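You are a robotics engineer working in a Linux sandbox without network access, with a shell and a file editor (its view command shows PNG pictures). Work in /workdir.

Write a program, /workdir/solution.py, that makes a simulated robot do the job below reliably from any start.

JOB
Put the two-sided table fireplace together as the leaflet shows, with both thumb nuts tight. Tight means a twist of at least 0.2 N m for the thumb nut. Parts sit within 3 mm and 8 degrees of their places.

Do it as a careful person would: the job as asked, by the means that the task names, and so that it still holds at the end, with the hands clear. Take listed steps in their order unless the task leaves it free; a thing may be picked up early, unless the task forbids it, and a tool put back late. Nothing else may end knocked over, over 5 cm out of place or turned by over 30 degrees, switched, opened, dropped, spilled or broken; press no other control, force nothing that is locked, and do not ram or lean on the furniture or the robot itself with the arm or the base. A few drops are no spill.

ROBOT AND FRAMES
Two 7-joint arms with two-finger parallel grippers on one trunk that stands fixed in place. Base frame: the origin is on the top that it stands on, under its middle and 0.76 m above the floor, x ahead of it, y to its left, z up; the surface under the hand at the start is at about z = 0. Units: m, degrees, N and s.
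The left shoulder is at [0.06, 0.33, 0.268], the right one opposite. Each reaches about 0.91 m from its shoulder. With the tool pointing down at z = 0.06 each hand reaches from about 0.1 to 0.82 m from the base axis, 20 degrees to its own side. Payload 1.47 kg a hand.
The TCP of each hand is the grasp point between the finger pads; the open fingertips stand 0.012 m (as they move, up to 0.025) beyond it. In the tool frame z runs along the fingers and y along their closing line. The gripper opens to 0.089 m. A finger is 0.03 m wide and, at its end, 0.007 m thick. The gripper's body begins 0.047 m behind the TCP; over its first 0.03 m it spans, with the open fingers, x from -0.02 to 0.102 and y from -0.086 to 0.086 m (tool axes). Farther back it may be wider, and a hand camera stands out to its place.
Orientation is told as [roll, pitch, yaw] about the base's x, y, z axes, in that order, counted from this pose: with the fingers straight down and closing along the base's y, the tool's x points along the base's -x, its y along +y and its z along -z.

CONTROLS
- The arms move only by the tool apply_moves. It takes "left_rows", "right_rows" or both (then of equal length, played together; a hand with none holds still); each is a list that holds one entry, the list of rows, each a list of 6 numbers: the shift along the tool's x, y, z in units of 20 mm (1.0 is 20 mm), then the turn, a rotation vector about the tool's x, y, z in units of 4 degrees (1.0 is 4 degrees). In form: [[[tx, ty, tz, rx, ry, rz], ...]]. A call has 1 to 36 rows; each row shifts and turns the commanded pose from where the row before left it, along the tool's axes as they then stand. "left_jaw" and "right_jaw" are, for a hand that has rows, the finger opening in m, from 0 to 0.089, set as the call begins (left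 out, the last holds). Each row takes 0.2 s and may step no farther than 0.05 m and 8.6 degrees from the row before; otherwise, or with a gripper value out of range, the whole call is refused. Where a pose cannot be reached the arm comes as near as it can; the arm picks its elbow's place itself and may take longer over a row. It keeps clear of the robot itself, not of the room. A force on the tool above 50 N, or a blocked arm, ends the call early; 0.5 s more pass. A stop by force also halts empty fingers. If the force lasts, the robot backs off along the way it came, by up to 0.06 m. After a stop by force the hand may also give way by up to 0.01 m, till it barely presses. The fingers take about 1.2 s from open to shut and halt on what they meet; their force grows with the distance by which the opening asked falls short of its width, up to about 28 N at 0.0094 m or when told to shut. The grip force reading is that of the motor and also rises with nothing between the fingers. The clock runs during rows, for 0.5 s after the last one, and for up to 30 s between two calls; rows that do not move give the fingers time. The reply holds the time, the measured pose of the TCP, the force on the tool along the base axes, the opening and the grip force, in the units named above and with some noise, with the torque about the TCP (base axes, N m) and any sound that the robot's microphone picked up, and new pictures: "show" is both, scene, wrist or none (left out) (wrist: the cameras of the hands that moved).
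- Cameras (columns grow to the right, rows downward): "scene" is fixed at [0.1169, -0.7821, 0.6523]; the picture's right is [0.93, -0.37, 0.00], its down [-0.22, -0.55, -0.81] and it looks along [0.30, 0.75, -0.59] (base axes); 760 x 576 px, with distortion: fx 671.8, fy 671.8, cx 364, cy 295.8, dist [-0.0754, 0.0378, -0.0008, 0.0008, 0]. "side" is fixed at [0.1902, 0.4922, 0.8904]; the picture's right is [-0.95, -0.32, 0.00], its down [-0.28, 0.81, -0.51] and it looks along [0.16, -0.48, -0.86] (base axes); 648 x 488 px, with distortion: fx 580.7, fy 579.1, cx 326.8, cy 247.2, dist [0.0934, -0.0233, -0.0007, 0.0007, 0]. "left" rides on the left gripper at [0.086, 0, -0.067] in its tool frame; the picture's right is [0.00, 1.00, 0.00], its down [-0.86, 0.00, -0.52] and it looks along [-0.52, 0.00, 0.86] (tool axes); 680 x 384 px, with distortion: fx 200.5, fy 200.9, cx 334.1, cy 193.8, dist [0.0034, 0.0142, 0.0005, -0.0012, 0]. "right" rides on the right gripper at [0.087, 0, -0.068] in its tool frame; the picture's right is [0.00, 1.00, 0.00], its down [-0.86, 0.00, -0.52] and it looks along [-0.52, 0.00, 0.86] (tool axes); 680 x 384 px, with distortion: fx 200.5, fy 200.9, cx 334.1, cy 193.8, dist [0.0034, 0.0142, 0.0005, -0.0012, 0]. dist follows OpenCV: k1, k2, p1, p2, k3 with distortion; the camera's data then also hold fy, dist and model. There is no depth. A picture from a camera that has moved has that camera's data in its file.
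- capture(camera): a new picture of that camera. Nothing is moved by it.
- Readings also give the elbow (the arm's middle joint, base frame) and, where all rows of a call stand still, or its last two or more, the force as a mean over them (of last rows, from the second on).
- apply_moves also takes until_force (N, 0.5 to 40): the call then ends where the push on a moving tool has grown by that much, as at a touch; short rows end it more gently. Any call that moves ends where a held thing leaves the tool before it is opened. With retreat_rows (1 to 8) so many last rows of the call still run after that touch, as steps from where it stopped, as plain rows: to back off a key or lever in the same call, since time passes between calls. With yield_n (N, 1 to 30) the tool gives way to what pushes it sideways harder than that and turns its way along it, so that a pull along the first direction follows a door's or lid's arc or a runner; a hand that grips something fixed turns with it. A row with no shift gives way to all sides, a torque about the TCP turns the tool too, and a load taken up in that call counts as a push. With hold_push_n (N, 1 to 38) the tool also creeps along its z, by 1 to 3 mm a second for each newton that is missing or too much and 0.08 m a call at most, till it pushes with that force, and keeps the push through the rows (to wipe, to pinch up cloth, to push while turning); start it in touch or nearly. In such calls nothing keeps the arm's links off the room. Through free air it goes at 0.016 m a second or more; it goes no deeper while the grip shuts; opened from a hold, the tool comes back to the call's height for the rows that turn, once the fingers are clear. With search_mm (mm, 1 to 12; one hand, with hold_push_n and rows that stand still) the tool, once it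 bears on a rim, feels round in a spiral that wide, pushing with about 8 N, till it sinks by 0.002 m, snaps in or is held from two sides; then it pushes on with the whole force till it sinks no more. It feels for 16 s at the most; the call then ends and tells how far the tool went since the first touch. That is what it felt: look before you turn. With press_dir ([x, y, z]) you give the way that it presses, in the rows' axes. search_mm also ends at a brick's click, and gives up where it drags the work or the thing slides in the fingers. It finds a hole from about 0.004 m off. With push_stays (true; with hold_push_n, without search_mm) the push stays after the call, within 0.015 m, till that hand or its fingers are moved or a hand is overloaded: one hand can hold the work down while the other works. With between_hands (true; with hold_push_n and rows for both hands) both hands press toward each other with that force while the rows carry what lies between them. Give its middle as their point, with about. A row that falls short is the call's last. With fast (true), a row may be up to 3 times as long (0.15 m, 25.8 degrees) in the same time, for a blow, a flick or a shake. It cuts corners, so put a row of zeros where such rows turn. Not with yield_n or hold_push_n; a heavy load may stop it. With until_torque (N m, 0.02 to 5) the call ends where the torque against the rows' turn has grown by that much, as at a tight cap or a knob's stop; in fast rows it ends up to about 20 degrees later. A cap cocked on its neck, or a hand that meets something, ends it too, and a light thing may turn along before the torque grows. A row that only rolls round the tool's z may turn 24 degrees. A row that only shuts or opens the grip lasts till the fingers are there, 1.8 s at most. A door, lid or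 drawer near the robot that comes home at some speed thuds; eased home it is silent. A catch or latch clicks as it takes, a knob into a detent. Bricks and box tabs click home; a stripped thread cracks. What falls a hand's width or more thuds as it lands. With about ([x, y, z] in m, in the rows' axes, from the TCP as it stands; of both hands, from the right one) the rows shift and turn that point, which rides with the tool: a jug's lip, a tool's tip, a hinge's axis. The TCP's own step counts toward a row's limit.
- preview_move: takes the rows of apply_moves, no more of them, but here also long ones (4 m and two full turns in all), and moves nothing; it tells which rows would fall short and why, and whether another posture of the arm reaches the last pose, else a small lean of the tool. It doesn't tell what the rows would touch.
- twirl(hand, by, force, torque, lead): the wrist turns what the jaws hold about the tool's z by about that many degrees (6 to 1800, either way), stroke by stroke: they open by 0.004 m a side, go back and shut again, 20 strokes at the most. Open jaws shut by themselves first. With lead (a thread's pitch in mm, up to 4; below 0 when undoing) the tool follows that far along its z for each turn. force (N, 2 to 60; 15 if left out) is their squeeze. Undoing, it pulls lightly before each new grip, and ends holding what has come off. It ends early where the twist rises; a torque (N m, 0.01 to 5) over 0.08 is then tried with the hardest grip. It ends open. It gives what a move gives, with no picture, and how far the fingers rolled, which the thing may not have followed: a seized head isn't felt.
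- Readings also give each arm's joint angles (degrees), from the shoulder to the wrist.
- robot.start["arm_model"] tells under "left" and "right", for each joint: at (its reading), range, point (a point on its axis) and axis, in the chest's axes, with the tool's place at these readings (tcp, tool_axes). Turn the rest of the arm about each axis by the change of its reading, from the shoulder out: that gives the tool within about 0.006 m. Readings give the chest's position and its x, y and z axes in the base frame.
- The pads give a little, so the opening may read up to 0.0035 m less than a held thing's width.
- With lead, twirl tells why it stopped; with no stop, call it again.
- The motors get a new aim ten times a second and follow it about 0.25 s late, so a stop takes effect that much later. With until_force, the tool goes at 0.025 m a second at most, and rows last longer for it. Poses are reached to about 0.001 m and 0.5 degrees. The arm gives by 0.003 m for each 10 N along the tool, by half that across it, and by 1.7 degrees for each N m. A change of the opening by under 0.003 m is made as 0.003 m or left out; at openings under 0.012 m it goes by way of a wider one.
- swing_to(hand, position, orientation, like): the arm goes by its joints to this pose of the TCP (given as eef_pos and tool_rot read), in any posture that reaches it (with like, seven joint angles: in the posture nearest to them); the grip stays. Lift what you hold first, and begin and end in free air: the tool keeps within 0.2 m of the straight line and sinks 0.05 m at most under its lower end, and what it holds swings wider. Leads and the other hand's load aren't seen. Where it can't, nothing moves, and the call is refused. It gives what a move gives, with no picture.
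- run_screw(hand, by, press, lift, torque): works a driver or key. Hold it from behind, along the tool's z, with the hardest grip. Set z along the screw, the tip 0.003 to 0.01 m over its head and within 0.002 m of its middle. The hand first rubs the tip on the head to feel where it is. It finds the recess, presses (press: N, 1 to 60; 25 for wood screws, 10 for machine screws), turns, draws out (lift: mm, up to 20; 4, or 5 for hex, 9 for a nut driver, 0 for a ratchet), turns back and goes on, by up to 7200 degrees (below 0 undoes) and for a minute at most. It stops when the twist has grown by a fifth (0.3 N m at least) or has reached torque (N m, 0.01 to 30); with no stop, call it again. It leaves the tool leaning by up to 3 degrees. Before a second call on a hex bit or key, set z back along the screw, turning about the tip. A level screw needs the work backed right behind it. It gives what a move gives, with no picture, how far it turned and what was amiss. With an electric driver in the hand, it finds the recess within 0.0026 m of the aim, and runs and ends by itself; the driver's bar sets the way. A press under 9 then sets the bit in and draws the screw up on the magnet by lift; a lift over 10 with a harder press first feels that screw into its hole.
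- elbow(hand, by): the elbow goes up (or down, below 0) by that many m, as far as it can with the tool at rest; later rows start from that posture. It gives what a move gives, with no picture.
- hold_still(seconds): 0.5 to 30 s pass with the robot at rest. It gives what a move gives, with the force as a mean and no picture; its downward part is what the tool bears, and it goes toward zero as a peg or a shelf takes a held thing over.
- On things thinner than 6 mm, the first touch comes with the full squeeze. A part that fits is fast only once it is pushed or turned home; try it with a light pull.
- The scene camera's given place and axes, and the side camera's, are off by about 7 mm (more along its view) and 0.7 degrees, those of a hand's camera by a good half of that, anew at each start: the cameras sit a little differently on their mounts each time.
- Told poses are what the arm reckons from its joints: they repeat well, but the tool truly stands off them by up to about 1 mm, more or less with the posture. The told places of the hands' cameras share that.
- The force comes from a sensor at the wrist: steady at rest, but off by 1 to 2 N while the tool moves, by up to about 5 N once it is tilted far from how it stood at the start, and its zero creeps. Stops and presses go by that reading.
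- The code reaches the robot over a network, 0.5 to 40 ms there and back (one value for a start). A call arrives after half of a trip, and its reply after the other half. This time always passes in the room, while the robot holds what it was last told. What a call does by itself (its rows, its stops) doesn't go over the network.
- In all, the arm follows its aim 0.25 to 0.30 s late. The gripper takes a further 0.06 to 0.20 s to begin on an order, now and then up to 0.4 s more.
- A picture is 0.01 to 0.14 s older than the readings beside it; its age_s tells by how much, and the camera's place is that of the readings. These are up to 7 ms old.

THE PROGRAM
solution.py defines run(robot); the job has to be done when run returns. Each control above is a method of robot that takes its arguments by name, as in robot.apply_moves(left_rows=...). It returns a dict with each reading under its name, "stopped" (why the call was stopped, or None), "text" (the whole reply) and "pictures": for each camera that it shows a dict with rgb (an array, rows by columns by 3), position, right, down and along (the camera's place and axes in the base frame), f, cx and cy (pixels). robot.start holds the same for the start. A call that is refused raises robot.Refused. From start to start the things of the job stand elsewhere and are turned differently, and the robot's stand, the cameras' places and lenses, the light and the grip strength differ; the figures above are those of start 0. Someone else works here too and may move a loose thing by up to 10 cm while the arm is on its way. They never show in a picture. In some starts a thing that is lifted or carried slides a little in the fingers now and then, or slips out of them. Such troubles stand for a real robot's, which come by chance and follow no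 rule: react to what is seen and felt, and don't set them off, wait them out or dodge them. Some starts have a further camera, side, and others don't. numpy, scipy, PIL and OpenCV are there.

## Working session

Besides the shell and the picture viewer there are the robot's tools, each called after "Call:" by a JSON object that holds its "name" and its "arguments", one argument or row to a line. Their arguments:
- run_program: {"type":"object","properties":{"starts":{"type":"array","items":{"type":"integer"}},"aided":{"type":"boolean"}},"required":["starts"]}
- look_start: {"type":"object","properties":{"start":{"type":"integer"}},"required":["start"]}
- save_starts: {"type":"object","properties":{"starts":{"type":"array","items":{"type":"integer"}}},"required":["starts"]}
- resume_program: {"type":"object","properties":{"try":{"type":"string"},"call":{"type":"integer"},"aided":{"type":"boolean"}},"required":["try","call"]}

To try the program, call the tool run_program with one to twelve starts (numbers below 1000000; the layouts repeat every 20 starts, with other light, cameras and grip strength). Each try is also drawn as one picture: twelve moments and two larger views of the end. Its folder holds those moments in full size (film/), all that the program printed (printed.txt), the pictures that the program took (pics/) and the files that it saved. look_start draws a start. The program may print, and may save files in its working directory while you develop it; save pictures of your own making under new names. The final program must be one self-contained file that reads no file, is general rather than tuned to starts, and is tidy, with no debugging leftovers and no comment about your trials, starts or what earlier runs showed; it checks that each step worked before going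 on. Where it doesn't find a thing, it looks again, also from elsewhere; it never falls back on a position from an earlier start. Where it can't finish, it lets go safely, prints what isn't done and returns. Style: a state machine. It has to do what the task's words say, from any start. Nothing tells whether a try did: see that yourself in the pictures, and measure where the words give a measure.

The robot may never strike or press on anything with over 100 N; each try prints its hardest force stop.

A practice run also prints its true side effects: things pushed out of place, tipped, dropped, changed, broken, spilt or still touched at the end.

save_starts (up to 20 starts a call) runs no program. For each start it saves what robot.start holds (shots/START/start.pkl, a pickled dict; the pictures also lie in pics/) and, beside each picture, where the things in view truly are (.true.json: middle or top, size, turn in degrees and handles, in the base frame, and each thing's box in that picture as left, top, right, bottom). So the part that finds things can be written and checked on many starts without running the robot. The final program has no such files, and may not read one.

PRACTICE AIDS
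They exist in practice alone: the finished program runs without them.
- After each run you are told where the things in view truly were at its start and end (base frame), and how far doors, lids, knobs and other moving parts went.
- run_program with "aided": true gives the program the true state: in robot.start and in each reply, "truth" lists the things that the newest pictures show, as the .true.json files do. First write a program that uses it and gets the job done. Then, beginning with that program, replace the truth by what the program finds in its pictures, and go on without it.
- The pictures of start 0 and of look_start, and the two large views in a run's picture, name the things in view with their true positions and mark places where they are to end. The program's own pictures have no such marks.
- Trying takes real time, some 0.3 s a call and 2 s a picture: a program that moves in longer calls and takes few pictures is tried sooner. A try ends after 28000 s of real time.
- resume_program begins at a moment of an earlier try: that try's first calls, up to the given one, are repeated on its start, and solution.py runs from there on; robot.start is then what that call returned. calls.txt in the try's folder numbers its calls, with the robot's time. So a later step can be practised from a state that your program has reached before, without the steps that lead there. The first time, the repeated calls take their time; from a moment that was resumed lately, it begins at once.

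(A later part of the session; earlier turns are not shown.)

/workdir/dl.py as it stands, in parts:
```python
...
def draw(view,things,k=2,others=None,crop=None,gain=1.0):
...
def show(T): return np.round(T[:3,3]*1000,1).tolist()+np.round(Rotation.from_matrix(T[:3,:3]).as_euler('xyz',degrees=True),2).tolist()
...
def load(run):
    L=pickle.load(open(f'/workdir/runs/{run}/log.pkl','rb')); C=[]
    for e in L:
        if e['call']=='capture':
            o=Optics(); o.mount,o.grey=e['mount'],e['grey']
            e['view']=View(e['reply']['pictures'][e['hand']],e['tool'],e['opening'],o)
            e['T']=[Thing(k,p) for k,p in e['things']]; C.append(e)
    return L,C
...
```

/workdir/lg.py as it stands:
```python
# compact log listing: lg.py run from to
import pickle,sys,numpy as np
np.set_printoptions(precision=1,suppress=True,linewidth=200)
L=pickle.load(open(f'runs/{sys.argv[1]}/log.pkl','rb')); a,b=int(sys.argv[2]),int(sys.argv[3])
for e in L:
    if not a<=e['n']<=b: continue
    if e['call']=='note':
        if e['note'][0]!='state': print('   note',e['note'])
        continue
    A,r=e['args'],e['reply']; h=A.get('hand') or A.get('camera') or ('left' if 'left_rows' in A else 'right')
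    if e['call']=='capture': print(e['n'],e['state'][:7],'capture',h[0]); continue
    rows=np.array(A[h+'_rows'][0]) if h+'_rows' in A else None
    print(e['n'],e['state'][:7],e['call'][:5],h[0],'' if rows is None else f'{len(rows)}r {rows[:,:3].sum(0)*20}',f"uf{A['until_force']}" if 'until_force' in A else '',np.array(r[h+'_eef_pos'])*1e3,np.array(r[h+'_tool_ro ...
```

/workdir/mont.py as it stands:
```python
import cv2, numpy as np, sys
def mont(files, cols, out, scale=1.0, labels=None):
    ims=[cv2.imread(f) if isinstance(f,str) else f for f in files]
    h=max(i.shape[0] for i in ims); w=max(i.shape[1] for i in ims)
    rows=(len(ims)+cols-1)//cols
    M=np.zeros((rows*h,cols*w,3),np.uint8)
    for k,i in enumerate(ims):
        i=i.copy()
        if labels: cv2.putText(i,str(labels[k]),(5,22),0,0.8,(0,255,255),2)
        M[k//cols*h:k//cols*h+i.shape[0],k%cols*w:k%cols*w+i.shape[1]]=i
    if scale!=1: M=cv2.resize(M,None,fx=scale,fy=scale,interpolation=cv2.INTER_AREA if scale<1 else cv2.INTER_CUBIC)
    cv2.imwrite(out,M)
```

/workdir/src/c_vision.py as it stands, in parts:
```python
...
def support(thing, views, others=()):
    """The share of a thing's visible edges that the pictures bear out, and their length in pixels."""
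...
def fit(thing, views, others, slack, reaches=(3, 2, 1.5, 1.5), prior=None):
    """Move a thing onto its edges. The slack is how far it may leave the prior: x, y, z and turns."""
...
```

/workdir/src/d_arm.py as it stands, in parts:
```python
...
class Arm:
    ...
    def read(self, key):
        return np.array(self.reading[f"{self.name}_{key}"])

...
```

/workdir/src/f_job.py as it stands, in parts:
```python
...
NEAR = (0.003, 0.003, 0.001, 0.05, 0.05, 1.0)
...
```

View /workdir/runs/010_start0/film.png

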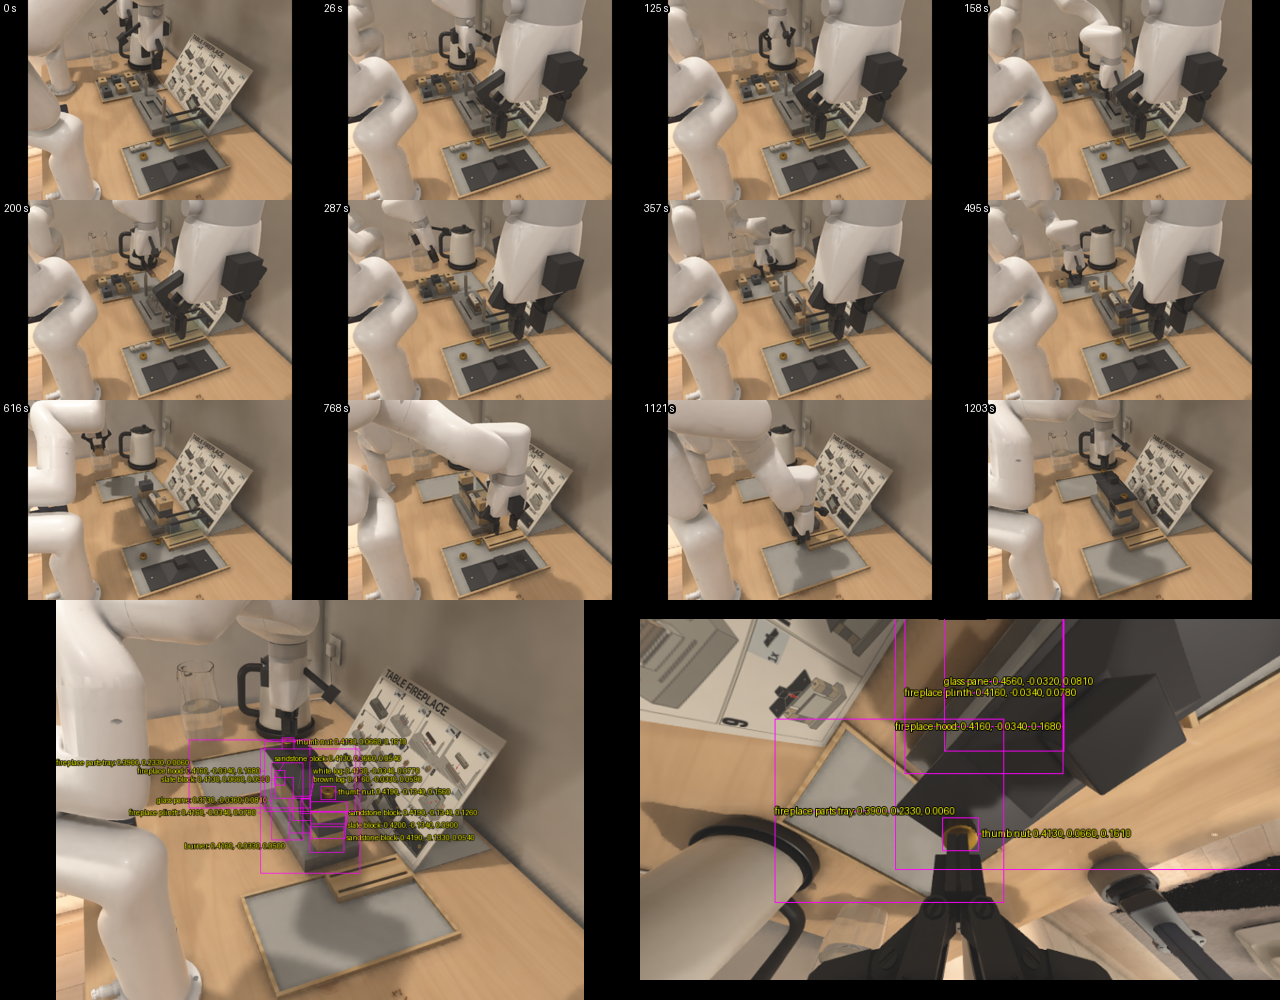

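```bash
cd /workdir
cat > t21.py <<'EOF'
exec(open('dl.py').read())
L,C=load(sys.argv[1])
for e in L:
    if e['call']!='note' and e['n'] in (508,514,516,569): print(e['reply']['stopped'], {k:v for k,v in e['reply'].items() if not k.startswith(('left','right','chest','pict'))})
for c in C:
    if c['state'] in('verify',): print(c['n'],c['hand'][0],c['part'][:6],show(c['T'][0].pose))
for e in L:
    if e['call']=='note' and e['note'][0]=='verify': print(e['n'],np.round(e['note'][1],2),e['note'][2]*(1e3,1e3,1e3,1,1,1))
c=[c for c in C if c['n']==469][0]; c0=[c for c in C if c['n']==465][0]
t=min([t for t in c['T'] if t.kind=='thumb nut'],key=lambda t:np.linalg.norm((t.pose-c['tool'])[:2,3])); print(show(t.pose),support(t,[c['view']],c['T']))
a=draw(c['view'],[t],6,c['T'],900); fit(t,[c0['view'],c['view']],c['T'],NEAR); print(show(t.pose),support(t,[c['view']],c['T']))
mont([a,draw(c['view'],[t],6,c['T'],900)],2,'v/m.png')
EOF
python3 t21.py 010_start0; python3 lg.py 010_start0 30 456 | grep -E "enter|level|lower|releas" | cut -c1-170
```

```text
stopped in row 16 (right hand): the force on the tool changed by as much as was asked; the commanded pose now lies on the row's line, as far along as the tool got {'stopped': "stopped in row 16 (right hand): the force on the tool changed by as much as was asked; the commanded pose now lies on the row's line, as far along as the tool got", 't': 903.4, 'stopped in row 16 (right hand)': "the force on the tool changed by as much as was asked; the commanded pose now lies on the row's line, as far along as the tool got"}
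stopped in row 10 (right hand): the force on the tool changed by as much as was asked; the commanded pose now lies on the row's line, as far along as the tool got {'stopped': "stopped in row 10 (right hand): the force on the tool changed by as much as was asked; the commanded pose now lies on the row's line, as far along as the tool got", 't': 922.2, 'stopped in row 10 (right hand)': "the force on the tool changed by as much as was asked; the commanded pose now lies on the row's line, as far along as the tool got"}
stopped in row 4 (right hand): the force on the tool changed by as much as was asked; the commanded pose now lies on the row's line, as far along as the tool got {'stopped': "stopped in row 4 (right hand): the force on the tool changed by as much as was asked; the commanded pose now lies on the row's line, as far along as the tool got", 't': 929.5, 'stopped in row 4 (right hand)': "the force on the tool changed by as much as was asked; the commanded pose now lies on the row's line, as far along as the tool got"}
stopped in row 4 (right hand): the force on the tool changed by as much as was asked; the commanded pose now lies on the row's line, as far along as the tool got {'stopped': "stopped in row 4 (right hand): the force on the tool changed by as much as was asked; the commanded pose now lies on the row's line, as far along as the tool got", 't': 1187.4, 'stopped in row 4 (right hand)': "the force on the tool changed by as much as was asked; the commanded pose now lies on the row's line, as far along as the tool got"}
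69 l burner [420.1, -35.2, 0.5, -0.0, 0.01, -90.12]
98 l brown  [420.2, -35.5, 0.7, -0.0, 0.01, -90.06]
132 r white  [420.1, -35.2, 0.0, -0.0, 0.01, -90.03]
168 l sandst [420.2, -35.1, -0.0, -0.01, 0.01, -90.06]
210 l sandst [420.1, -34.7, 0.3, -0.1, 0.03, -89.91]
258 l slate  [420.1, -34.6, -0.2, -0.18, 0.02, -90.06]
300 l slate  [420.3, -34.9, 0.3, -0.12, -0.03, -90.03]
331 l sandst [420.2, -34.8, 0.1, -0.07, 0.0, -90.06]
367 r sandst [421.3, -35.7, -0.1, 0.02, -0.07, -89.99]
400 r glass  [420.1, -35.3, -0.7, 0.02, -0.05, -90.17]
433 r glass  [420.1, -35.3, -0.9, 0.01, -0.01, -90.2]
461 r hood [420.7, -35.5, -0.7, 0.04, 0.0, -90.2]
534 r thumb  [419.4, -35.7, -1.3, 0.03, 0.01, -89.96]
69 [  0.73 614.53] [ 1.2  -0.45 -0.82  0.   -0.   -0.25]
98 [  0.57 338.23] [-0.89  0.21  0.35  0.   -0.   -0.3 ]
132 [  0.79 412.45] [ 1.06  0.11  1.55  0.   -0.   -0.32]
168 [  0.7  184.34] [ 0.46  0.71  0.25 -0.   -0.    0.36]
210 [  0.73 217.02] [-2.62  0.49  0.51 -0.   -0.   -0.01]
258 [  0.66 266.24] [-0.62  0.24  0.27  0.   -0.   -0.29]
300 [  0.72 247.46] [-0.25 -0.19 -0.43  0.   -0.   -0.35]
331 [  0.67 429.67] [ 0.71 -0.45  0.09  0.    0.   -0.06]
367 [  0.64 432.45] [-0.23  0.31 -0.44 -0.   -0.   -0.14]
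400 [  0.79 327.6 ] [ 0.1  -0.53  0.58 -0.   -0.    0.07]
433 [  0.86 326.38] [-0.68  2.77  0.38 -0.   -0.   -0.03]
461 [   0.72 1096.58] [ 0.07  0.03  0.42  0.02 -0.01  0.16]
534 [  0.82 150.27] [-0.47 -0.42 -0.08 -0.   -0.    0.01]
[289.6, -259.0, 3.4, 0.0, -0.0, -6.3] (np.float64(0.02916810072576689), np.float64(183.03194333828728))
[289.5, -259.1, 3.2, 0.0, -0.0, -6.3] (np.float64(0.029337715663951772), np.float64(182.88919956533553))
58 enter apply l 1r [ 0.3  0.3 -2.4]  [419.6  -9.2  94.9] [-0.2  5.1 89.9] F [-0.5  0.4 -2.3] w 34.0 [-3.7  0.4 26.4] 
59 enter apply l 2r [-0.4 -0.   5. ]  [419.6  -8.9  90.2] [-0.2  5.  89.9] F [ 0.3  0.5 -2. ] w 34.0 [-3.3  0.4 21.8] 
60 enter apply l 17r [-0.9 -0.  10. ] uf1.5 [419.9  -8.4  79.8] [-0.2  5.  89.9] F [-0.3  0.2 -1.9] w 34.0 [-2.8  0.1 11.4] 
61 level_o apply l 21r [-10.    0.   -0.9] uf1 [420.2  -4.6  79.8] [-0.2  5.1 89.9] F [-0.1 -0.1 -2.1] w 34.0 [ 0.9 -0.2 11.3] the force on the tool changed 
62 level_o apply l 7r [ 3.7 -0.   5.6] uf3 [419.7  -8.4  74.1] [ 0.   0.2 90. ] F [-0.6 -0.9 -2.5] w 34.0 [1.1 0.5 8. ] 
63 lower apply l 2r [-0. -0.  3.] uf2.5 [420.1  -8.4  70.7] [-0.1  0.1 90. ] F [ 0.2  0.  -1.8] w 34.0 [ 1.1 -0.   4.6] 
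64 lower apply l 14r [-0. -0. 13.] uf2.5 [420.   -8.5  64.7] [-0.1  0.1 89.9] F [-0.2 -0.1 -2.3] w 34.0 [ 1.   0.  -1.4] the force on the tool changed 
65 release apply l 1r [0. 0. 0.]  [420.   -8.5  64.8] [-0.1  0.1 89.9] F [ 0.   0.3 -0.5] w 41.6 [ 1.   0.  -1.3] 
89 enter apply l 1r [-0.2 -0.4 -0.8]  [420.7  -9.7 117.9] [ 0.1  0.  90. ] F [-0.2  0.7 -0.7] w 20.0 [-0.1 -0.5 38.9] 
90 enter apply l 2r [0. 0. 5.]  [420.   -9.9 113.2] [ 0.1  0.  89.9] F [-0.3  0.5 -0.7] w 20.0 [-0.3  0.2 34.2] 
91 enter apply l 17r [ 0.  0. 10.] uf1.5 [420.4 -10.1 103. ] [ 0.1  0.  89.9] F [ 0.   0.4 -0.1] w 20.0 [-0.5 -0.2 24. ] 
92 lower apply l 7r [ 0. -0. 21.] uf2.5 [420.3  -9.7  81.8] [ 0.1 -0.1 89.9] F [-0.2  0.3 -0.5] w 20.0 [-0.  -0.1  2.8] 
93 lower apply l 13r [ 0. -0. 13.] uf2.5 [420.5  -9.7  80.1] [ 0.1  0.  89.9] F [ 0.2  0.1 -0.3] w 20.0 [-0.1 -0.3  1.1] the force on the tool changed 
94 release apply l 1r [0. 0. 0.]  [420.6  -9.7  80.1] [ 0.1  0.  90. ] F [ 0.1  0.3 -0.4] w 28.4 [-0.1 -0.4  1.1] 
120 enter apply r 1r [-0.5  0.1  0.9]  [420.9 -58.2 115.7] [ -0.1  -0.5 -90.1] F [ 0.   0.  -0.5] w 20.0 [ 0.1  0.6 20.6] 
121 enter apply r 2r [ 0. -0.  5.]  [420.  -57.9 110.9] [ -0.1  -0.6 -90.1] F [-0.1 -0.2 -0.4] w 20.0 [-0.1 -0.3 15.8] 
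122 enter apply r 17r [ 0.1 -0.  10. ] uf1.5 [419.7 -58.4 100.6] [ -0.1  -0.6 -90.1] F [ 0.2 -0.1 -0.5] w 20.0 [ 0.4 -0.6  5.5] 
123 lower apply r 1r [ 0. -0.  3.] uf2.5 [420.7 -58.3  99. ] [ -0.1  -0.5 -90.1] F [ 0.4 -0.5  0.8] w 20.0 [0.2 0.4 3.9] the force on the tool changed 
124 lower apply r 1r [-0.1  0.1  0. ]  [420.7 -58.3  99. ] [ -0.1  -0.5 -90.1] F [ 0.4 -0.2  0.6] w 20.0 [0.2 0.4 3.9] 
125 lower apply r 13r [ 0.   0.  12.9] uf3.5 [421.  -58.1  98.5] [ -0.1   0.  -90. ] F [ 0.2 -0.6  0.4] w 20.0 [-0.2  0.7  3.6] the force on the tool changed 
126 lower apply r 1r [-0.2  0.   0. ]  [420.5 -59.2  98.4] [ -0.1   0.  -90.5] F [0.1 0.1 0. ] w 20.0 [0.9 0.4 3.5] 
127 lower apply r 13r [-0.   0.  12.4] uf5 [420.8 -59.1  98.4] [ -0.1   0.  -90.5] F [-0.2 -0.3  0.4] w 20.0 [0.8 0.7 3.5] the force on the tool changed 
128 release apply r 1r [0. 0. 0.]  [419.9 -58.7  98.3] [ -0.1   0.  -90.5] F [-0.1 -0.2 -0.3] w 28.4 [ 0.4 -0.2  3.4] 
154 enter apply l 1r [ 0.   0.  -0.3]  [ 420.4 -113.5  198.9] [ 0.  14.7 90.3] F [-0.1  0.6 -1.8] w 56.0 [  0.3  -0.3 129.1] 
155 enter apply l 5r [-4.5 -0.  16.9] uf4 [ 420.3 -113.4  181. ] [ 0.  14.7 90.3] F [-0.1  0.5 -2.3] w 56.0 [  0.2  -0.2 111.2] 
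156 enter apply l 2r [0. 0. 0.]  [ 420.3 -113.4  181.5] [ 0.  14.8 90.3] F [-0.1  0.3 -2.3] w 56.0 [  0.2  -0.3 111.7] 
157 enter apply l 17r [-2.6 -0.   9.7] uf1.5 [ 420.4 -112.3  171. ] [ 0.  14.7 90.3] F [ 0.2  0.6 -1.7] w 56.0 [  0.3   0.9 101.2] 
158 lower apply l 33r [-25.2  -0.2  94.2] uf2.5 [ 419.7 -112.3  100.2] [ 0.  14.8 90.2] F [-0.3 -0.1 -1.7] w 56.0 [-0.5  0.8 30.4] the force on the tool changed 
159 lower apply l 1r [0.1 0.1 0. ]  [ 420.1 -112.2  100.6] [ 0.1 15.1 90.3] F [-0.7 -0.4 -1.8] w 56.0 [-0.1  0.7 31. ] 
160 lower apply l 9r [-6.9 -0.  25.6] uf3.5 [ 419.8 -112.    85.3] [ 0.3 15.1 90.3] F [ 0.  -0.5 -2.2] w 56.0 [-0.5  0.9 15.7] the force on the tool changed 
161 lower apply l 1r [0.2 0.  0.1]  [ 420.  -112.    86.3] [ 0.2 15.1 90.3] F [ 0.4  0.2 -2. ] w 56.0 [-0.2  0.9 16.7] 
162 lower apply l 4r [-3.  -0.  11.2] uf5 [ 419.8 -112.1   75. ] [ 0.2 15.2 90.2] F [-0.3 -0.7 -1.3] w 56.0 [-0.5  0.8  5.4] 
163 lower apply l 14r [-3.4 -0.  12.5] uf5 [ 420.5 -112.3   70.2] [ 0.1 15.2 90.3] F [0.3 0.3 0.1] w 56.0 [0.3 0.6 0.6] the force on the tool changed 
164 release apply l 1r [0. 0. 0.]  [ 419.5 -111.9   70.1] [ 0.1 15.2 90.3] F [-0.3  0.8 -0.4] w 63.6 [-0.7  1.   0.5] 
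188 enter apply l 1r [ 0.4 -0.2  0. ]  [398.9  65.5 203.9] [  -0.3   14.2 -179.9] F [ 0.1  0.9 -1.8] w 40.0 [  0.1  -0.4 129.5] 
189 enter apply l 5r [-4.3 -0.  17. ] uf4 [398.9  65.4 185.4] [  -0.3   14.2 -179.9] F [-0.2  0.8 -2. ] w 40.0 [  0.1  -0.3 111. ] 
190 enter apply l 2r [0. 0. 0.]  [399.   65.2 185.9] [  -0.3   14.2 -179.9] F [-0.3  0.8 -2. ] w 40.0 [ -0.   -0.1 111.5] 
191 enter apply l 17r [-2.5 -0.   9.7] uf1.5 [399.5  65.2 175.9] [  -0.3   14.2 -179.9] F [-0.4  0.8 -1.7] w 40.0 [ -0.5  -0.1 101.5] the force on the tool changed 
192 enter apply l 2r [-0.  -0.  -1.6]  [399.5  65.2 177.5] [  -0.3   14.2 -179.9] F [-0.1  0.9 -1.9] w 40.0 [ -0.5  -0.1 103.1] 
193 enter apply l 10r [-1.4 -0.   5.3] uf1.5 [399.2  64.9 172.4] [  -0.3   14.2 -179.9] F [-0.7  1.1 -1.6] w 40.0 [-0.2  0.2 98. ] 
194 lower apply l 32r [-22.9   0.   90.6] uf2.5 [399.   65.2 144. ] [  -0.3   14.2 -179.9] F [-0.2  0.9 -1.9] w 40.0 [-0.1 -0.1 69.6] the force on the tool changed 
195 lower apply l 1r [-0. -0. -0.]  [399.   65.5 143.6] [ -0.3  14.2 180. ] F [-1.1  0.2 -1.8] w 40.0 [-0.1 -0.3 69.2] 
196 lower apply l 22r [-16.1  -0.   63.6] uf3.5 [399.   65.5 144. ] [  -0.3   14.2 -179.9] F [-0.8  1.  -1.6] w 40.0 [-0.1 -0.4 69.6] the force on the tool changed 
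197 lower apply l 1r [-0.2 -0.  -0. ]  [399.   65.1 143.5] [ -0.3  14.2 180. ] F [-3.1  1.3 -1.1] w 40.0 [-0.1  0.1 69.1] 
198 lower apply l 22r [-16.2  -0.1  63.5] uf5 [399.2  65.3 122.3] [  -0.3   14.2 -179.9] F [-0.8  1.1 -1.9] w 40.0 [-0.3 -0.1 47.9] the force on the tool changed 
199 lower apply l 1r [-0.2 -0.1 -0. ]  [399.2  65.5 122.3] [ -0.2  14.2 180. ] F [-1.7 -0.5 -1.3] w 40.0 [-0.3 -0.2 47.9] 
200 lower apply l 15r [-10.8  -0.1  42.5] uf6 [399.   65.3  88.9] [   0.3   14.5 -179.7] F [-0.9  0.3 -1. ] w 40.0 [-0.4  0.2 14.6] the force on the tool changed 
201 lower apply l 1r [-0.2  0.1 -0.1]  [399.   65.4  89.2] [  -0.2   14.6 -179.9] F [ 0.2  0.5 -1.6] w 40.0 [-0.4 -0.2 14.9] 
202 lower apply l 4r [-2.6  0.  10.1] uf7 [399.1  65.3  81.8] [  -0.2   14.6 -179.9] F [-1.7  1.3 -4. ] w 40.0 [-0.6 -0.1  7.5] the force on the tool changed 
203 lower apply l 1r [-0.4 -0.1 -0.1]  [399.2  65.1  82.2] [  -0.2   14.7 -179.9] F [-0.7  0.7 -3. ] w 40.0 [-0.7  0.1  8. ] 
204 lower apply l 2r [-0.9  0.   3.3] uf8 [399.   65.3  80.1] [  -0.1   14.7 -179.8] F [ 0.2  0.8 -1.8] w 40.0 [-0.5 -0.   5.9] 
205 lower apply l 13r [-3.3  0.  12.6] uf8 [399.   64.9  73.8] [   0.    14.8 -179.8] F [-0.1  0.9 -0.2] w 40.0 [-0.6  0.5 -0.4] the force on the tool changed 
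206 release apply l 1r [0. 0. 0.]  [399.   64.9  73.8] [   0.    14.8 -179.8] F [-0.1  0.9 -0.3] w 48.4 [-0.6  0.5 -0.4] 
230 enter apply l 1r [-0.   0.1 -0. ]  [ 422.  -134.5  205.5] [  0.1   0.3 179.9] F [ 0.1  0.8 -2.2] w 40.0 [-0.6 -0.1 93.3] 
231 enter apply l 5r [-0.2  0.  17.5] uf4 [ 422.1 -134.5  188. ] [  0.1   0.3 179.9] F [ 0.3  0.8 -2.4] w 40.0 [-0.8 -0.  75.8] 
232 enter apply l 2r [0. 0. 0.]  [ 422.  -134.3  187.5] [  0.1   0.3 179.9] F [ 0.2  0.7 -2. ] w 40.0 [-0.7 -0.2 75.3] 
233 enter apply l 17r [-0.1  0.  10. ] uf1.5 [ 422.1 -134.4  182.5] [  0.1   0.3 179.9] F [ 0.1  0.5 -2.2] w 40.0 [-0.8 -0.1 70.3] the force on the tool changed 
234 enter apply l 2r [-0.2 -0.  -1.5]  [ 422.3 -134.4  183.6] [  0.1   0.3 179.8] F [ 0.3  0.9 -1.9] w 40.0 [-1.  -0.1 71.4] 
235 enter apply l 10r [-0.1  0.   5.5] uf1.5 [ 422.1 -134.4  182. ] [  0.1   0.3 179.9] F [ 0.3  0.6 -1.9] w 40.0 [-0.8 -0.1 69.8] the force on the tool changed 
236 enter apply l 2r [ 0.   0.  -1.5]  [ 422.  -134.4  183.5] [  0.1   0.3 179.9] F [ 0.3  0.8 -1.8] w 40.0 [-0.7 -0.1 71.3] 
237 enter apply l 10r [-0.1  0.   5.5] uf1.5 [ 421.6 -134.3  181.6] [  0.1   0.3 179.9] F [ 0.1  0.6 -2. ] w 40.0 [-0.3 -0.2 69.4] the force on the tool changed 
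238 enter apply l 2r [-0.2  0.2 -1.5]  [ 421.7 -134.5  183.6] [  0.1   0.3 179.9] F [ 0.   0.6 -2. ] w 40.0 [-0.4 -0.  71.4] 
239 enter apply l 10r [-0.1  0.   5.5] uf1.5 [ 421.6 -134.5  181.5] [  0.1   0.3 179.9] F [ 0.   0.5 -1.8] w 40.0 [-0.3 -0.  69.3] the force on the tool changed 
240 enter apply l 2r [-0.2 -0.  -1.5]  [ 421.9 -134.3  183.5] [  0.1   0.3 179.9] F [ 0.1  0.8 -1.9] w 40.0 [-0.6 -0.2 71.3] 
241 enter apply l 10r [-0.1  0.   5.5] uf1.5 [ 421.4 -134.3  181.3] [  0.1   0.3 179.9] F [ 0.   0.9 -2.2] w 40.0 [-0.1 -0.2 69.1] the force on the tool changed 
242 enter apply l 2r [ 0.   0.2 -1.5]  [ 421.4 -134.5  183. ] [  0.1   0.3 179.9] F [-0.2  0.7 -2.1] w 40.0 [-0.1 -0.  70.8] 
243 enter apply l 10r [-0.1  0.   5.5] uf1.5 [ 421.2 -134.6  181.3] [  0.1   0.3 179.9] F [ 0.2  0.8 -1.9] w 40.0 [ 0.1  0.1 69.1] the force on the tool changed 
244 enter apply l 2r [ 0.   0.2 -1.5]  [ 421.3 -134.8  182.5] [  0.1   0.3 179.9] F [ 0.1  0.8 -2.4] w 40.0 [ 0.   0.3 70.3] 
245 enter apply l 10r [-0.1  0.   5.5] uf1.5 [ 421.3 -134.8  181.1] [  0.1   0.3 179.8] F [ 0.2  0.6 -2.2] w 40.0 [ 0.   0.3 68.9] the force on the tool changed 
246 enter apply l 2r [-0.4 -0.8 -1.5]  [ 421.4 -134.5  182.8] [  0.1   0.3 179.9] F [ 0.3  0.7 -2.3] w 40.0 [-0.1 -0.  70.6] 
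247 enter apply l 10r [-0.1  0.   5.5] uf1.5 [ 421.  -134.4  180.8] [  0.1   0.3 179.9] F [ 0.   1.1 -2.4] w 40.0 [ 0.3 -0.1 68.6] the force on the tool changed 
248 enter apply l 2r [ 0.6  1.2 -1.5]  [ 421.4 -135.5  182.7] [  0.1   0.3 179.8] F [ 0.2  0.8 -2.1] w 40.0 [-0.1  1.  70.5] 
249 enter apply l 10r [-0.1  0.   5.5] uf1.5 [ 421.6 -135.7  181.5] [  0.1   0.3 179.9] F [ 0.1  1.  -2.1] w 40.0 [-0.3  1.2 69.3] the force on the tool changed 
250 enter apply l 2r [-0.6 -0.6 -1.5]  [ 420.7 -134.3  182.6] [  0.1   0.3 179.9] F [ 0.2  0.8 -2.3] w 40.0 [ 0.6 -0.2 70.4] 
251 enter apply l 10r [-0.1  0.   5.5] uf1.5 [ 421.  -134.5  177.6] [  0.1   0.3 179.9] F [ 0.4  0.7 -2. ] w 40.0 [ 0.3 -0.  65.4] 
252 lower apply l 21r [-0.4  0.  61.3] uf2.5 [ 420.9 -134.7  116.8] [  0.1   0.3 179.9] F [-0.3  0.6 -1.8] w 40.0 [0.2 0.2 4.6] 
253 lower apply l 13r [-0.1  0.  13. ] uf2.5 [ 420.9 -134.7  112.3] [  0.1   0.3 179.9] F [ 0.1  0.9 -1.9] w 40.0 [0.2 0.2 0.1] the force on the tool changed 
254 release apply l 1r [0. 0. 0.]  [ 421.  -134.9  112.6] [  0.1   0.3 179.9] F [ 0.2  0.6 -0.3] w 48.4 [0.1 0.4 0.4] 
278 enter apply l 1r [-0.1  0.   0. ]  [421.4  65.6 208.8] [  0.    0.2 179.8] F [-0.1  0.8 -1.9] w 40.0 [ 0.  -0.3 93.1] 
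279 enter apply l 5r [-0.2 -0.  17.5] uf4 [421.4  65.7 190.6] [ -0.1   0.2 179.8] F [ 0.4  0.7 -2.1] w 40.0 [ 0.  -0.4 74.9] 
280 enter apply l 2r [0. 0. 0.]  [421.5  65.6 191.1] [  0.    0.2 179.8] F [ 0.4  0.8 -2.2] w 40.0 [-0.1 -0.3 75.4] 
281 enter apply l 17r [-0.1 -0.  10. ] uf1.5 [421.4  65.6 184.6] [ -0.1   0.2 179.8] F [ 0.5  0.6 -2.1] w 40.0 [-0.  -0.3 68.9] the force on the tool changed 
282 enter apply l 2r [ 0.   0.4 -1.5]  [421.2  64.9 185.5] [  0.    0.2 179.8] F [ 0.3  1.1 -1.9] w 40.0 [ 0.2  0.4 69.8] 
283 enter apply l 10r [-0.1 -0.   5.5] uf1.5 [420.9  64.9 184.1] [ -0.1   0.2 179.8] F [ 0.1  0.7 -2.1] w 40.0 [ 0.5  0.4 68.4] the force on the tool changed 
284 enter apply l 2r [ 0.4 -0.  -1.5]  [421.5  64.6 186. ] [  0.    0.2 179.8] F [ 0.3  0.7 -2.1] w 40.0 [-0.1  0.7 70.3] 
285 enter apply l 10r [-0.1 -0.   5.5] uf1.5 [421.4  64.7 184.8] [ -0.1   0.2 179.8] F [ 0.1  0.7 -2.5] w 40.0 [-0.   0.6 69.1] the force on the tool changed 
286 enter apply l 2r [ 0.4 -0.4 -1.5]  [422.   65.5 185.7] [  0.    0.2 179.8] F [ 0.2  0.8 -1.9] w 40.0 [-0.6 -0.2 70. ] 
287 enter apply l 10r [-0.1 -0.   5.5] uf1.5 [421.7  65.8 184.9] [ -0.1   0.2 179.8] F [ 0.   0.9 -2. ] w 40.0 [-0.3 -0.5 69.2] the force on the tool changed 
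288 enter apply l 2r [ 0.   0.2 -1.5]  [422.7  65.5 186.4] [  0.    0.2 179.8] F [ 0.1  0.5 -2.1] w 40.0 [-1.3 -0.2 70.7] 
289 enter apply l 10r [-0.1 -0.   5.5] uf1.5 [422.5  64.8 185.4] [ -0.1   0.2 179.8] F [ 0.3  0.9 -2.1] w 40.0 [-1.1  0.5 69.7] the force on the tool changed 
290 enter apply l 2r [-1.6 -0.6 -1.5]  [420.2  65.6 186.6] [  0.    0.2 179.8] F [ 0.4  0.9 -2.1] w 40.0 [ 1.2 -0.3 70.9] 
291 enter apply l 10r [-0.1 -0.   5.5] uf1.5 [420.3  65.6 181.8] [  0.    0.2 179.8] F [ 0.2  0.7 -2.2] w 40.0 [ 1.1 -0.3 66.1] 
292 lower apply l 21r [-0.5 -0.  61.7] uf2.5 [420.3  65.6 121. ] [  0.1   0.6 179.8] F [ 0.4  0.  -2.2] w 40.0 [ 0.7 -0.2  5.3] 
293 lower apply l 13r [-0.1 -0.  13. ] uf2.5 [420.4  65.4 120.5] [  0.1   0.6 179.8] F [-0.2  0.2 -2.2] w 40.0 [ 0.5 -0.   4.8] the force on the tool changed 
294 lower apply l 1r [-0.   0.2 -0. ]  [420.7  65.4 121.1] [ -0.1   0.1 179.8] F [ 0.5  0.5 -2.1] w 40.0 [ 0.6 -0.2  5.4] 
295 lower apply l 14r [-0.   0.1 13.8] uf3.5 [420.6  65.4 115.4] [ -0.1   0.1 179.8] F [ 0.2  0.5 -1.9] w 40.0 [ 0.7 -0.2 -0.3] the force on the tool changed 
296 release apply l 1r [0. 0. 0.]  [420.6  65.4 115.4] [ -0.1   0.1 179.8] F [ 0.1  0.6 -0.3] w 47.2 [ 0.7 -0.2 -0.3] 
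321 enter apply l 1r [-0.1 -0.1  0.1]  [ 420.4 -135.6  206.8] [ 0.2 -0.1 89.9] F [ 0.2  0.7 -2.4] w 56.0 [-0.  -0.1 57.3] 
322 enter apply l 5r [ 0.  -0.  17.5] uf4 [ 420.7 -135.5  188.5] [ 0.2 -0.1 89.9] F [ 0.2  1.  -2.1] w 56.0 [ 0.3 -0.  39. ] 
323 enter apply l 2r [0. 0. 0.]  [ 420.6 -135.4  188.9] [ 0.2 -0.1 89.9] F [ 0.3  1.2 -2.2] w 56.0 [ 0.2  0.1 39.4] 
324 enter apply l 17r [ 0.  0. 10.] uf1.5 [ 420.2 -135.   178.5] [ 0.2 -0.1 89.9] F [ 0.2  1.  -2.3] w 56.0 [-0.2  0.5 29. ] 
325 lower apply l 9r [ 0.  -0.  25.5] uf2.5 [ 420.5 -135.4  153.3] [ 0.2 -0.2 89.9] F [ 0.2  0.7 -2.2] w 56.0 [0.2 0.1 3.8] 
326 lower apply l 14r [ 0. -0. 13.] uf2.5 [ 420.4 -135.4  149.7] [ 0.   0.  89.9] F [ 0.   0.9 -2.1] w 56.0 [ 0.2 -0.   0.2] the force on the tool changed 
327 release apply l 1r [0. 0. 0.]  [ 420.5 -135.5  149.9] [ 0.   0.  89.9] F [-0.1  0.8 -0.5] w 63.6 [ 0.3 -0.1  0.4] 
353 enter apply r 1r [-0.5 -0.1 -0.1]  [422.9  64.8 208.2] [  0.    0.6 179.8] F [ 0.5 -0.5 -1.6] w 40.0 [-0.9 -0.1 57.1] 
354 enter apply r 5r [-0.2 -0.  17.5] uf4 [422.1  64.7 190.5] [  0.    0.6 179.8] F [ 0.3 -0.2 -1.9] w 40.0 [-0.  -0.  39.4] 
355 enter apply r 2r [0. 0. 0.]  [422.2  64.8 190.9] [  0.    0.6 179.8] F [ 0.3 -0.2 -1.7] w 40.0 [-0.1 -0.1 39.8] 
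356 enter apply r 17r [-0.1 -0.  10. ] uf1.5 [421.9  64.8 184. ] [  0.    0.6 179.8] F [ 0.2 -0.2 -1.9] w 40.0 [ 0.2 -0.1 32.9] the force on the tool changed 
357 enter apply r 2r [ 0.4  0.2 -1.5]  [422.3  64.9 185.8] [  0.    0.6 179.8] F [ 0.2 -0.3 -1.8] w 40.0 [-0.2 -0.2 34.7] 
358 enter apply r 10r [-0.1 -0.   5.5] uf1.5 [422.8  64.4 184.6] [  0.    0.6 179.8] F [ 0.4 -0.3 -1.9] w 40.0 [-0.7  0.3 33.5] the force on the tool changed 
359 enter apply r 2r [-0.6  0.4 -1.5]  [422.5  64.5 185.6] [  0.    0.6 179.8] F [ 0.3 -0.3 -2.1] w 40.0 [-0.4  0.2 34.5] 
360 enter apply r 10r [-0.1 -0.   5.5] uf1.5 [421.9  63.5 181.2] [  0.    0.6 179.8] F [ 0.3  0.1 -2.2] w 40.0 [ 0.2  1.2 30.1] 
361 lower apply r 9r [-0.3 -0.  25.5] uf2.5 [422.   64.2 155.3] [  0.    0.5 179.8] F [-1.6 -0.2 -1.9] w 40.0 [0.1 0.4 4.2] 
362 lower apply r 14r [-0.1 -0.  13. ] uf2.5 [421.9  64.1 151.5] [  0.    0.6 179.8] F [ 0.1 -0.5 -2. ] w 40.0 [0.2 0.5 0.4] the force on the tool changed 
363 release apply r 1r [0. 0. 0.]  [421.9  64.1 151.5] [  0.    0.6 179.8] F [ 0.3 -0.6 -0.3] w 48.4 [0.2 0.5 0.4] 
387 enter apply r 1r [-7.4  0.1 -4.9]  [460.2 -44.1 179.6] [  0.1   4.4 -90.3] F [-0.2 -0.4 -2.2] w 6.4 [ 2.8 -0.4 24.2] 
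388 enter apply r 2r [-0.4  0.   5. ]  [460.  -43.9 174.8] [  0.    4.4 -90.3] F [ 0.2 -0.7 -2.4] w 6.4 [ 3.1  0.  19.4] 
389 enter apply r 17r [-0.8  0.  10. ] uf1.5 [460.  -43.8 171.8] [  0.    4.4 -90.3] F [ 0.1 -0.6 -2.3] w 6.4 [ 3.2  0.1 16.4] the force on the tool changed 
390 enter apply r 2r [ 0.1  0.6 -1.6]  [460.9 -44.  173.8] [  0.    4.4 -90.3] F [ 0.3 -0.5 -2.4] w 6.4 [ 3.  -0.9 18.4] 
391 enter apply r 10r [-0.4  0.   5.5] uf1.5 [460.9 -43.3 168.1] [  0.1   4.4 -90.3] F [ 0.4 -0.7 -2.3] w 6.4 [ 3.7 -1.1 12.7] 
392 level_o apply r 21r [-10.    0.   -0.8] uf1 [460.6 -46.7 168.4] [  0.1   4.5 -90.3] F [ 0.6 -0.1 -2.6] w 6.4 [ 0.5 -0.8 12.9] the force on the tool changed 
393 level_o apply r 15r [11.2 -0.   9. ] uf3 [461.  -35.3 159.3] [ -0.2  -0.3 -90.3] F [ 0.3 -0.6 -2.3] w 6.4 [ 0.8 -0.4  9.1] 
394 lower apply r 2r [ 0.  -0.   5.4] uf2.5 [461.1 -35.3 154.5] [ -0.2  -0.3 -90.3] F [ 0.1 -0.4 -2.1] w 6.4 [ 0.8 -0.5  4.3] 
395 lower apply r 14r [ 0.1 -0.  13. ] uf2.5 [461.2 -35.2 151.1] [ -0.2  -0.3 -90.3] F [ 0.1 -0.5 -2.2] w 6.4 [ 0.9 -0.6  0.9] the force on the tool changed 
396 release apply r 1r [0. 0. 0.]  [461.3 -35.1 151.3] [ -0.2  -0.3 -90.3] F [ 0.2 -0.4 -0.2] w 14.0 [ 1.  -0.7  1.1] 
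420 enter apply r 1r [-7.8 -0.3 -5.7]  [380.4 -44.1 179.7] [  0.2   4.9 -90.2] F [ 0.3 -0.6 -2.2] w 6.4 [ 3.5 -0.8 24.3] 
421 enter apply r 2r [-0.4  0.   5. ]  [379.6 -43.8 174.8] [  0.2   4.9 -90.2] F [ 0.1 -0.7 -2.2] w 6.4 [ 3.8  0.  19.4] 
422 enter apply r 17r [-0.8  0.  10. ] uf1.5 [380.1 -43.7 171.8] [  0.2   4.9 -90.2] F [ 0.1 -0.6 -2.2] w 6.4 [ 3.9 -0.5 16.4] the force on the tool changed 
423 enter apply r 2r [ 0.1 -0.4 -1.4]  [380.2 -43.9 173.4] [  0.2   4.9 -90.2] F [ 0.1 -0.5 -2.5] w 6.4 [ 3.7 -0.6 18. ] 
424 enter apply r 10r [-0.5  0.   5.5] uf1.5 [379.7 -43.3 169. ] [  0.3   4.9 -90.2] F [ 0.7 -0.4 -2. ] w 6.4 [ 4.3 -0.3 13.6] 
425 level_o apply r 21r [-10.    0.   -0.8] uf1 [380.  -47.8 168.7] [ -0.2   4.8 -90.2] F [ 0.7  0.  -2.5] w 6.4 [-0.4  0.5 13.4] the force on the tool changed 
426 level_o apply r 15r [11.2 -0.   9. ] uf3 [379.3 -36.3 159.3] [  0.1  -0.2 -90.2] F [ 0.  -0.5 -2.1] w 6.4 [-0.5  0.6  9.6] 
427 lower apply r 2r [ 0.  -0.   5.4] uf2.5 [379.8 -36.4 154.5] [  0.1  -0.2 -90.2] F [ 0.2 -0.7 -2. ] w 6.4 [-0.6  0.1  4.7] 
428 lower apply r 14r [ 0.1 -0.  13. ] uf2.5 [379.7 -36.4 151.5] [  0.1  -0.2 -90.2] F [ 0.2 -0.5 -1.8] w 6.4 [-0.6  0.2  1.7] the force on the tool changed 
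429 release apply r 1r [0. 0. 0.]  [379.8 -36.3 151.5] [  0.1  -0.2 -90.2] F [ 0.2 -0.6  0. ] w 14.0 [-0.5  0.1  1.7] 
453 enter apply r 1r [-0.2 -0.1  0.1]  [420.8 -36.2 218.8] [  0.   -0.3 179.9] F [ 0.1 -0.6 -3.3] w 36.0 [ 0.5 -0.3 20.6] 
454 enter apply r 2r [ 0. -0.  5.]  [421.2 -35.9 214.2] [  0.   -0.3 179.9] F [ 0.2 -0.3 -3.3] w 36.0 [ 0.2  0.  16. ] 
455 enter apply r 17r [ 0.1 -0.  10. ] uf1.5 [421.  -35.6 203.6] [  0.   -0.3 179.9] F [ 0.1 -0.6 -3.3] w 36.0 [-0.1 -0.2  5.4] 
456 lower apply r 15r [ 0.1 -0.  15. ] uf2.5 [421.  -35.6 198.9] [  0.1  -0.2 179.9] F [ 0.5  0.  -2.2] w 36.0 [-0.1 -0.1  0.7] the force on the tool changed 
```

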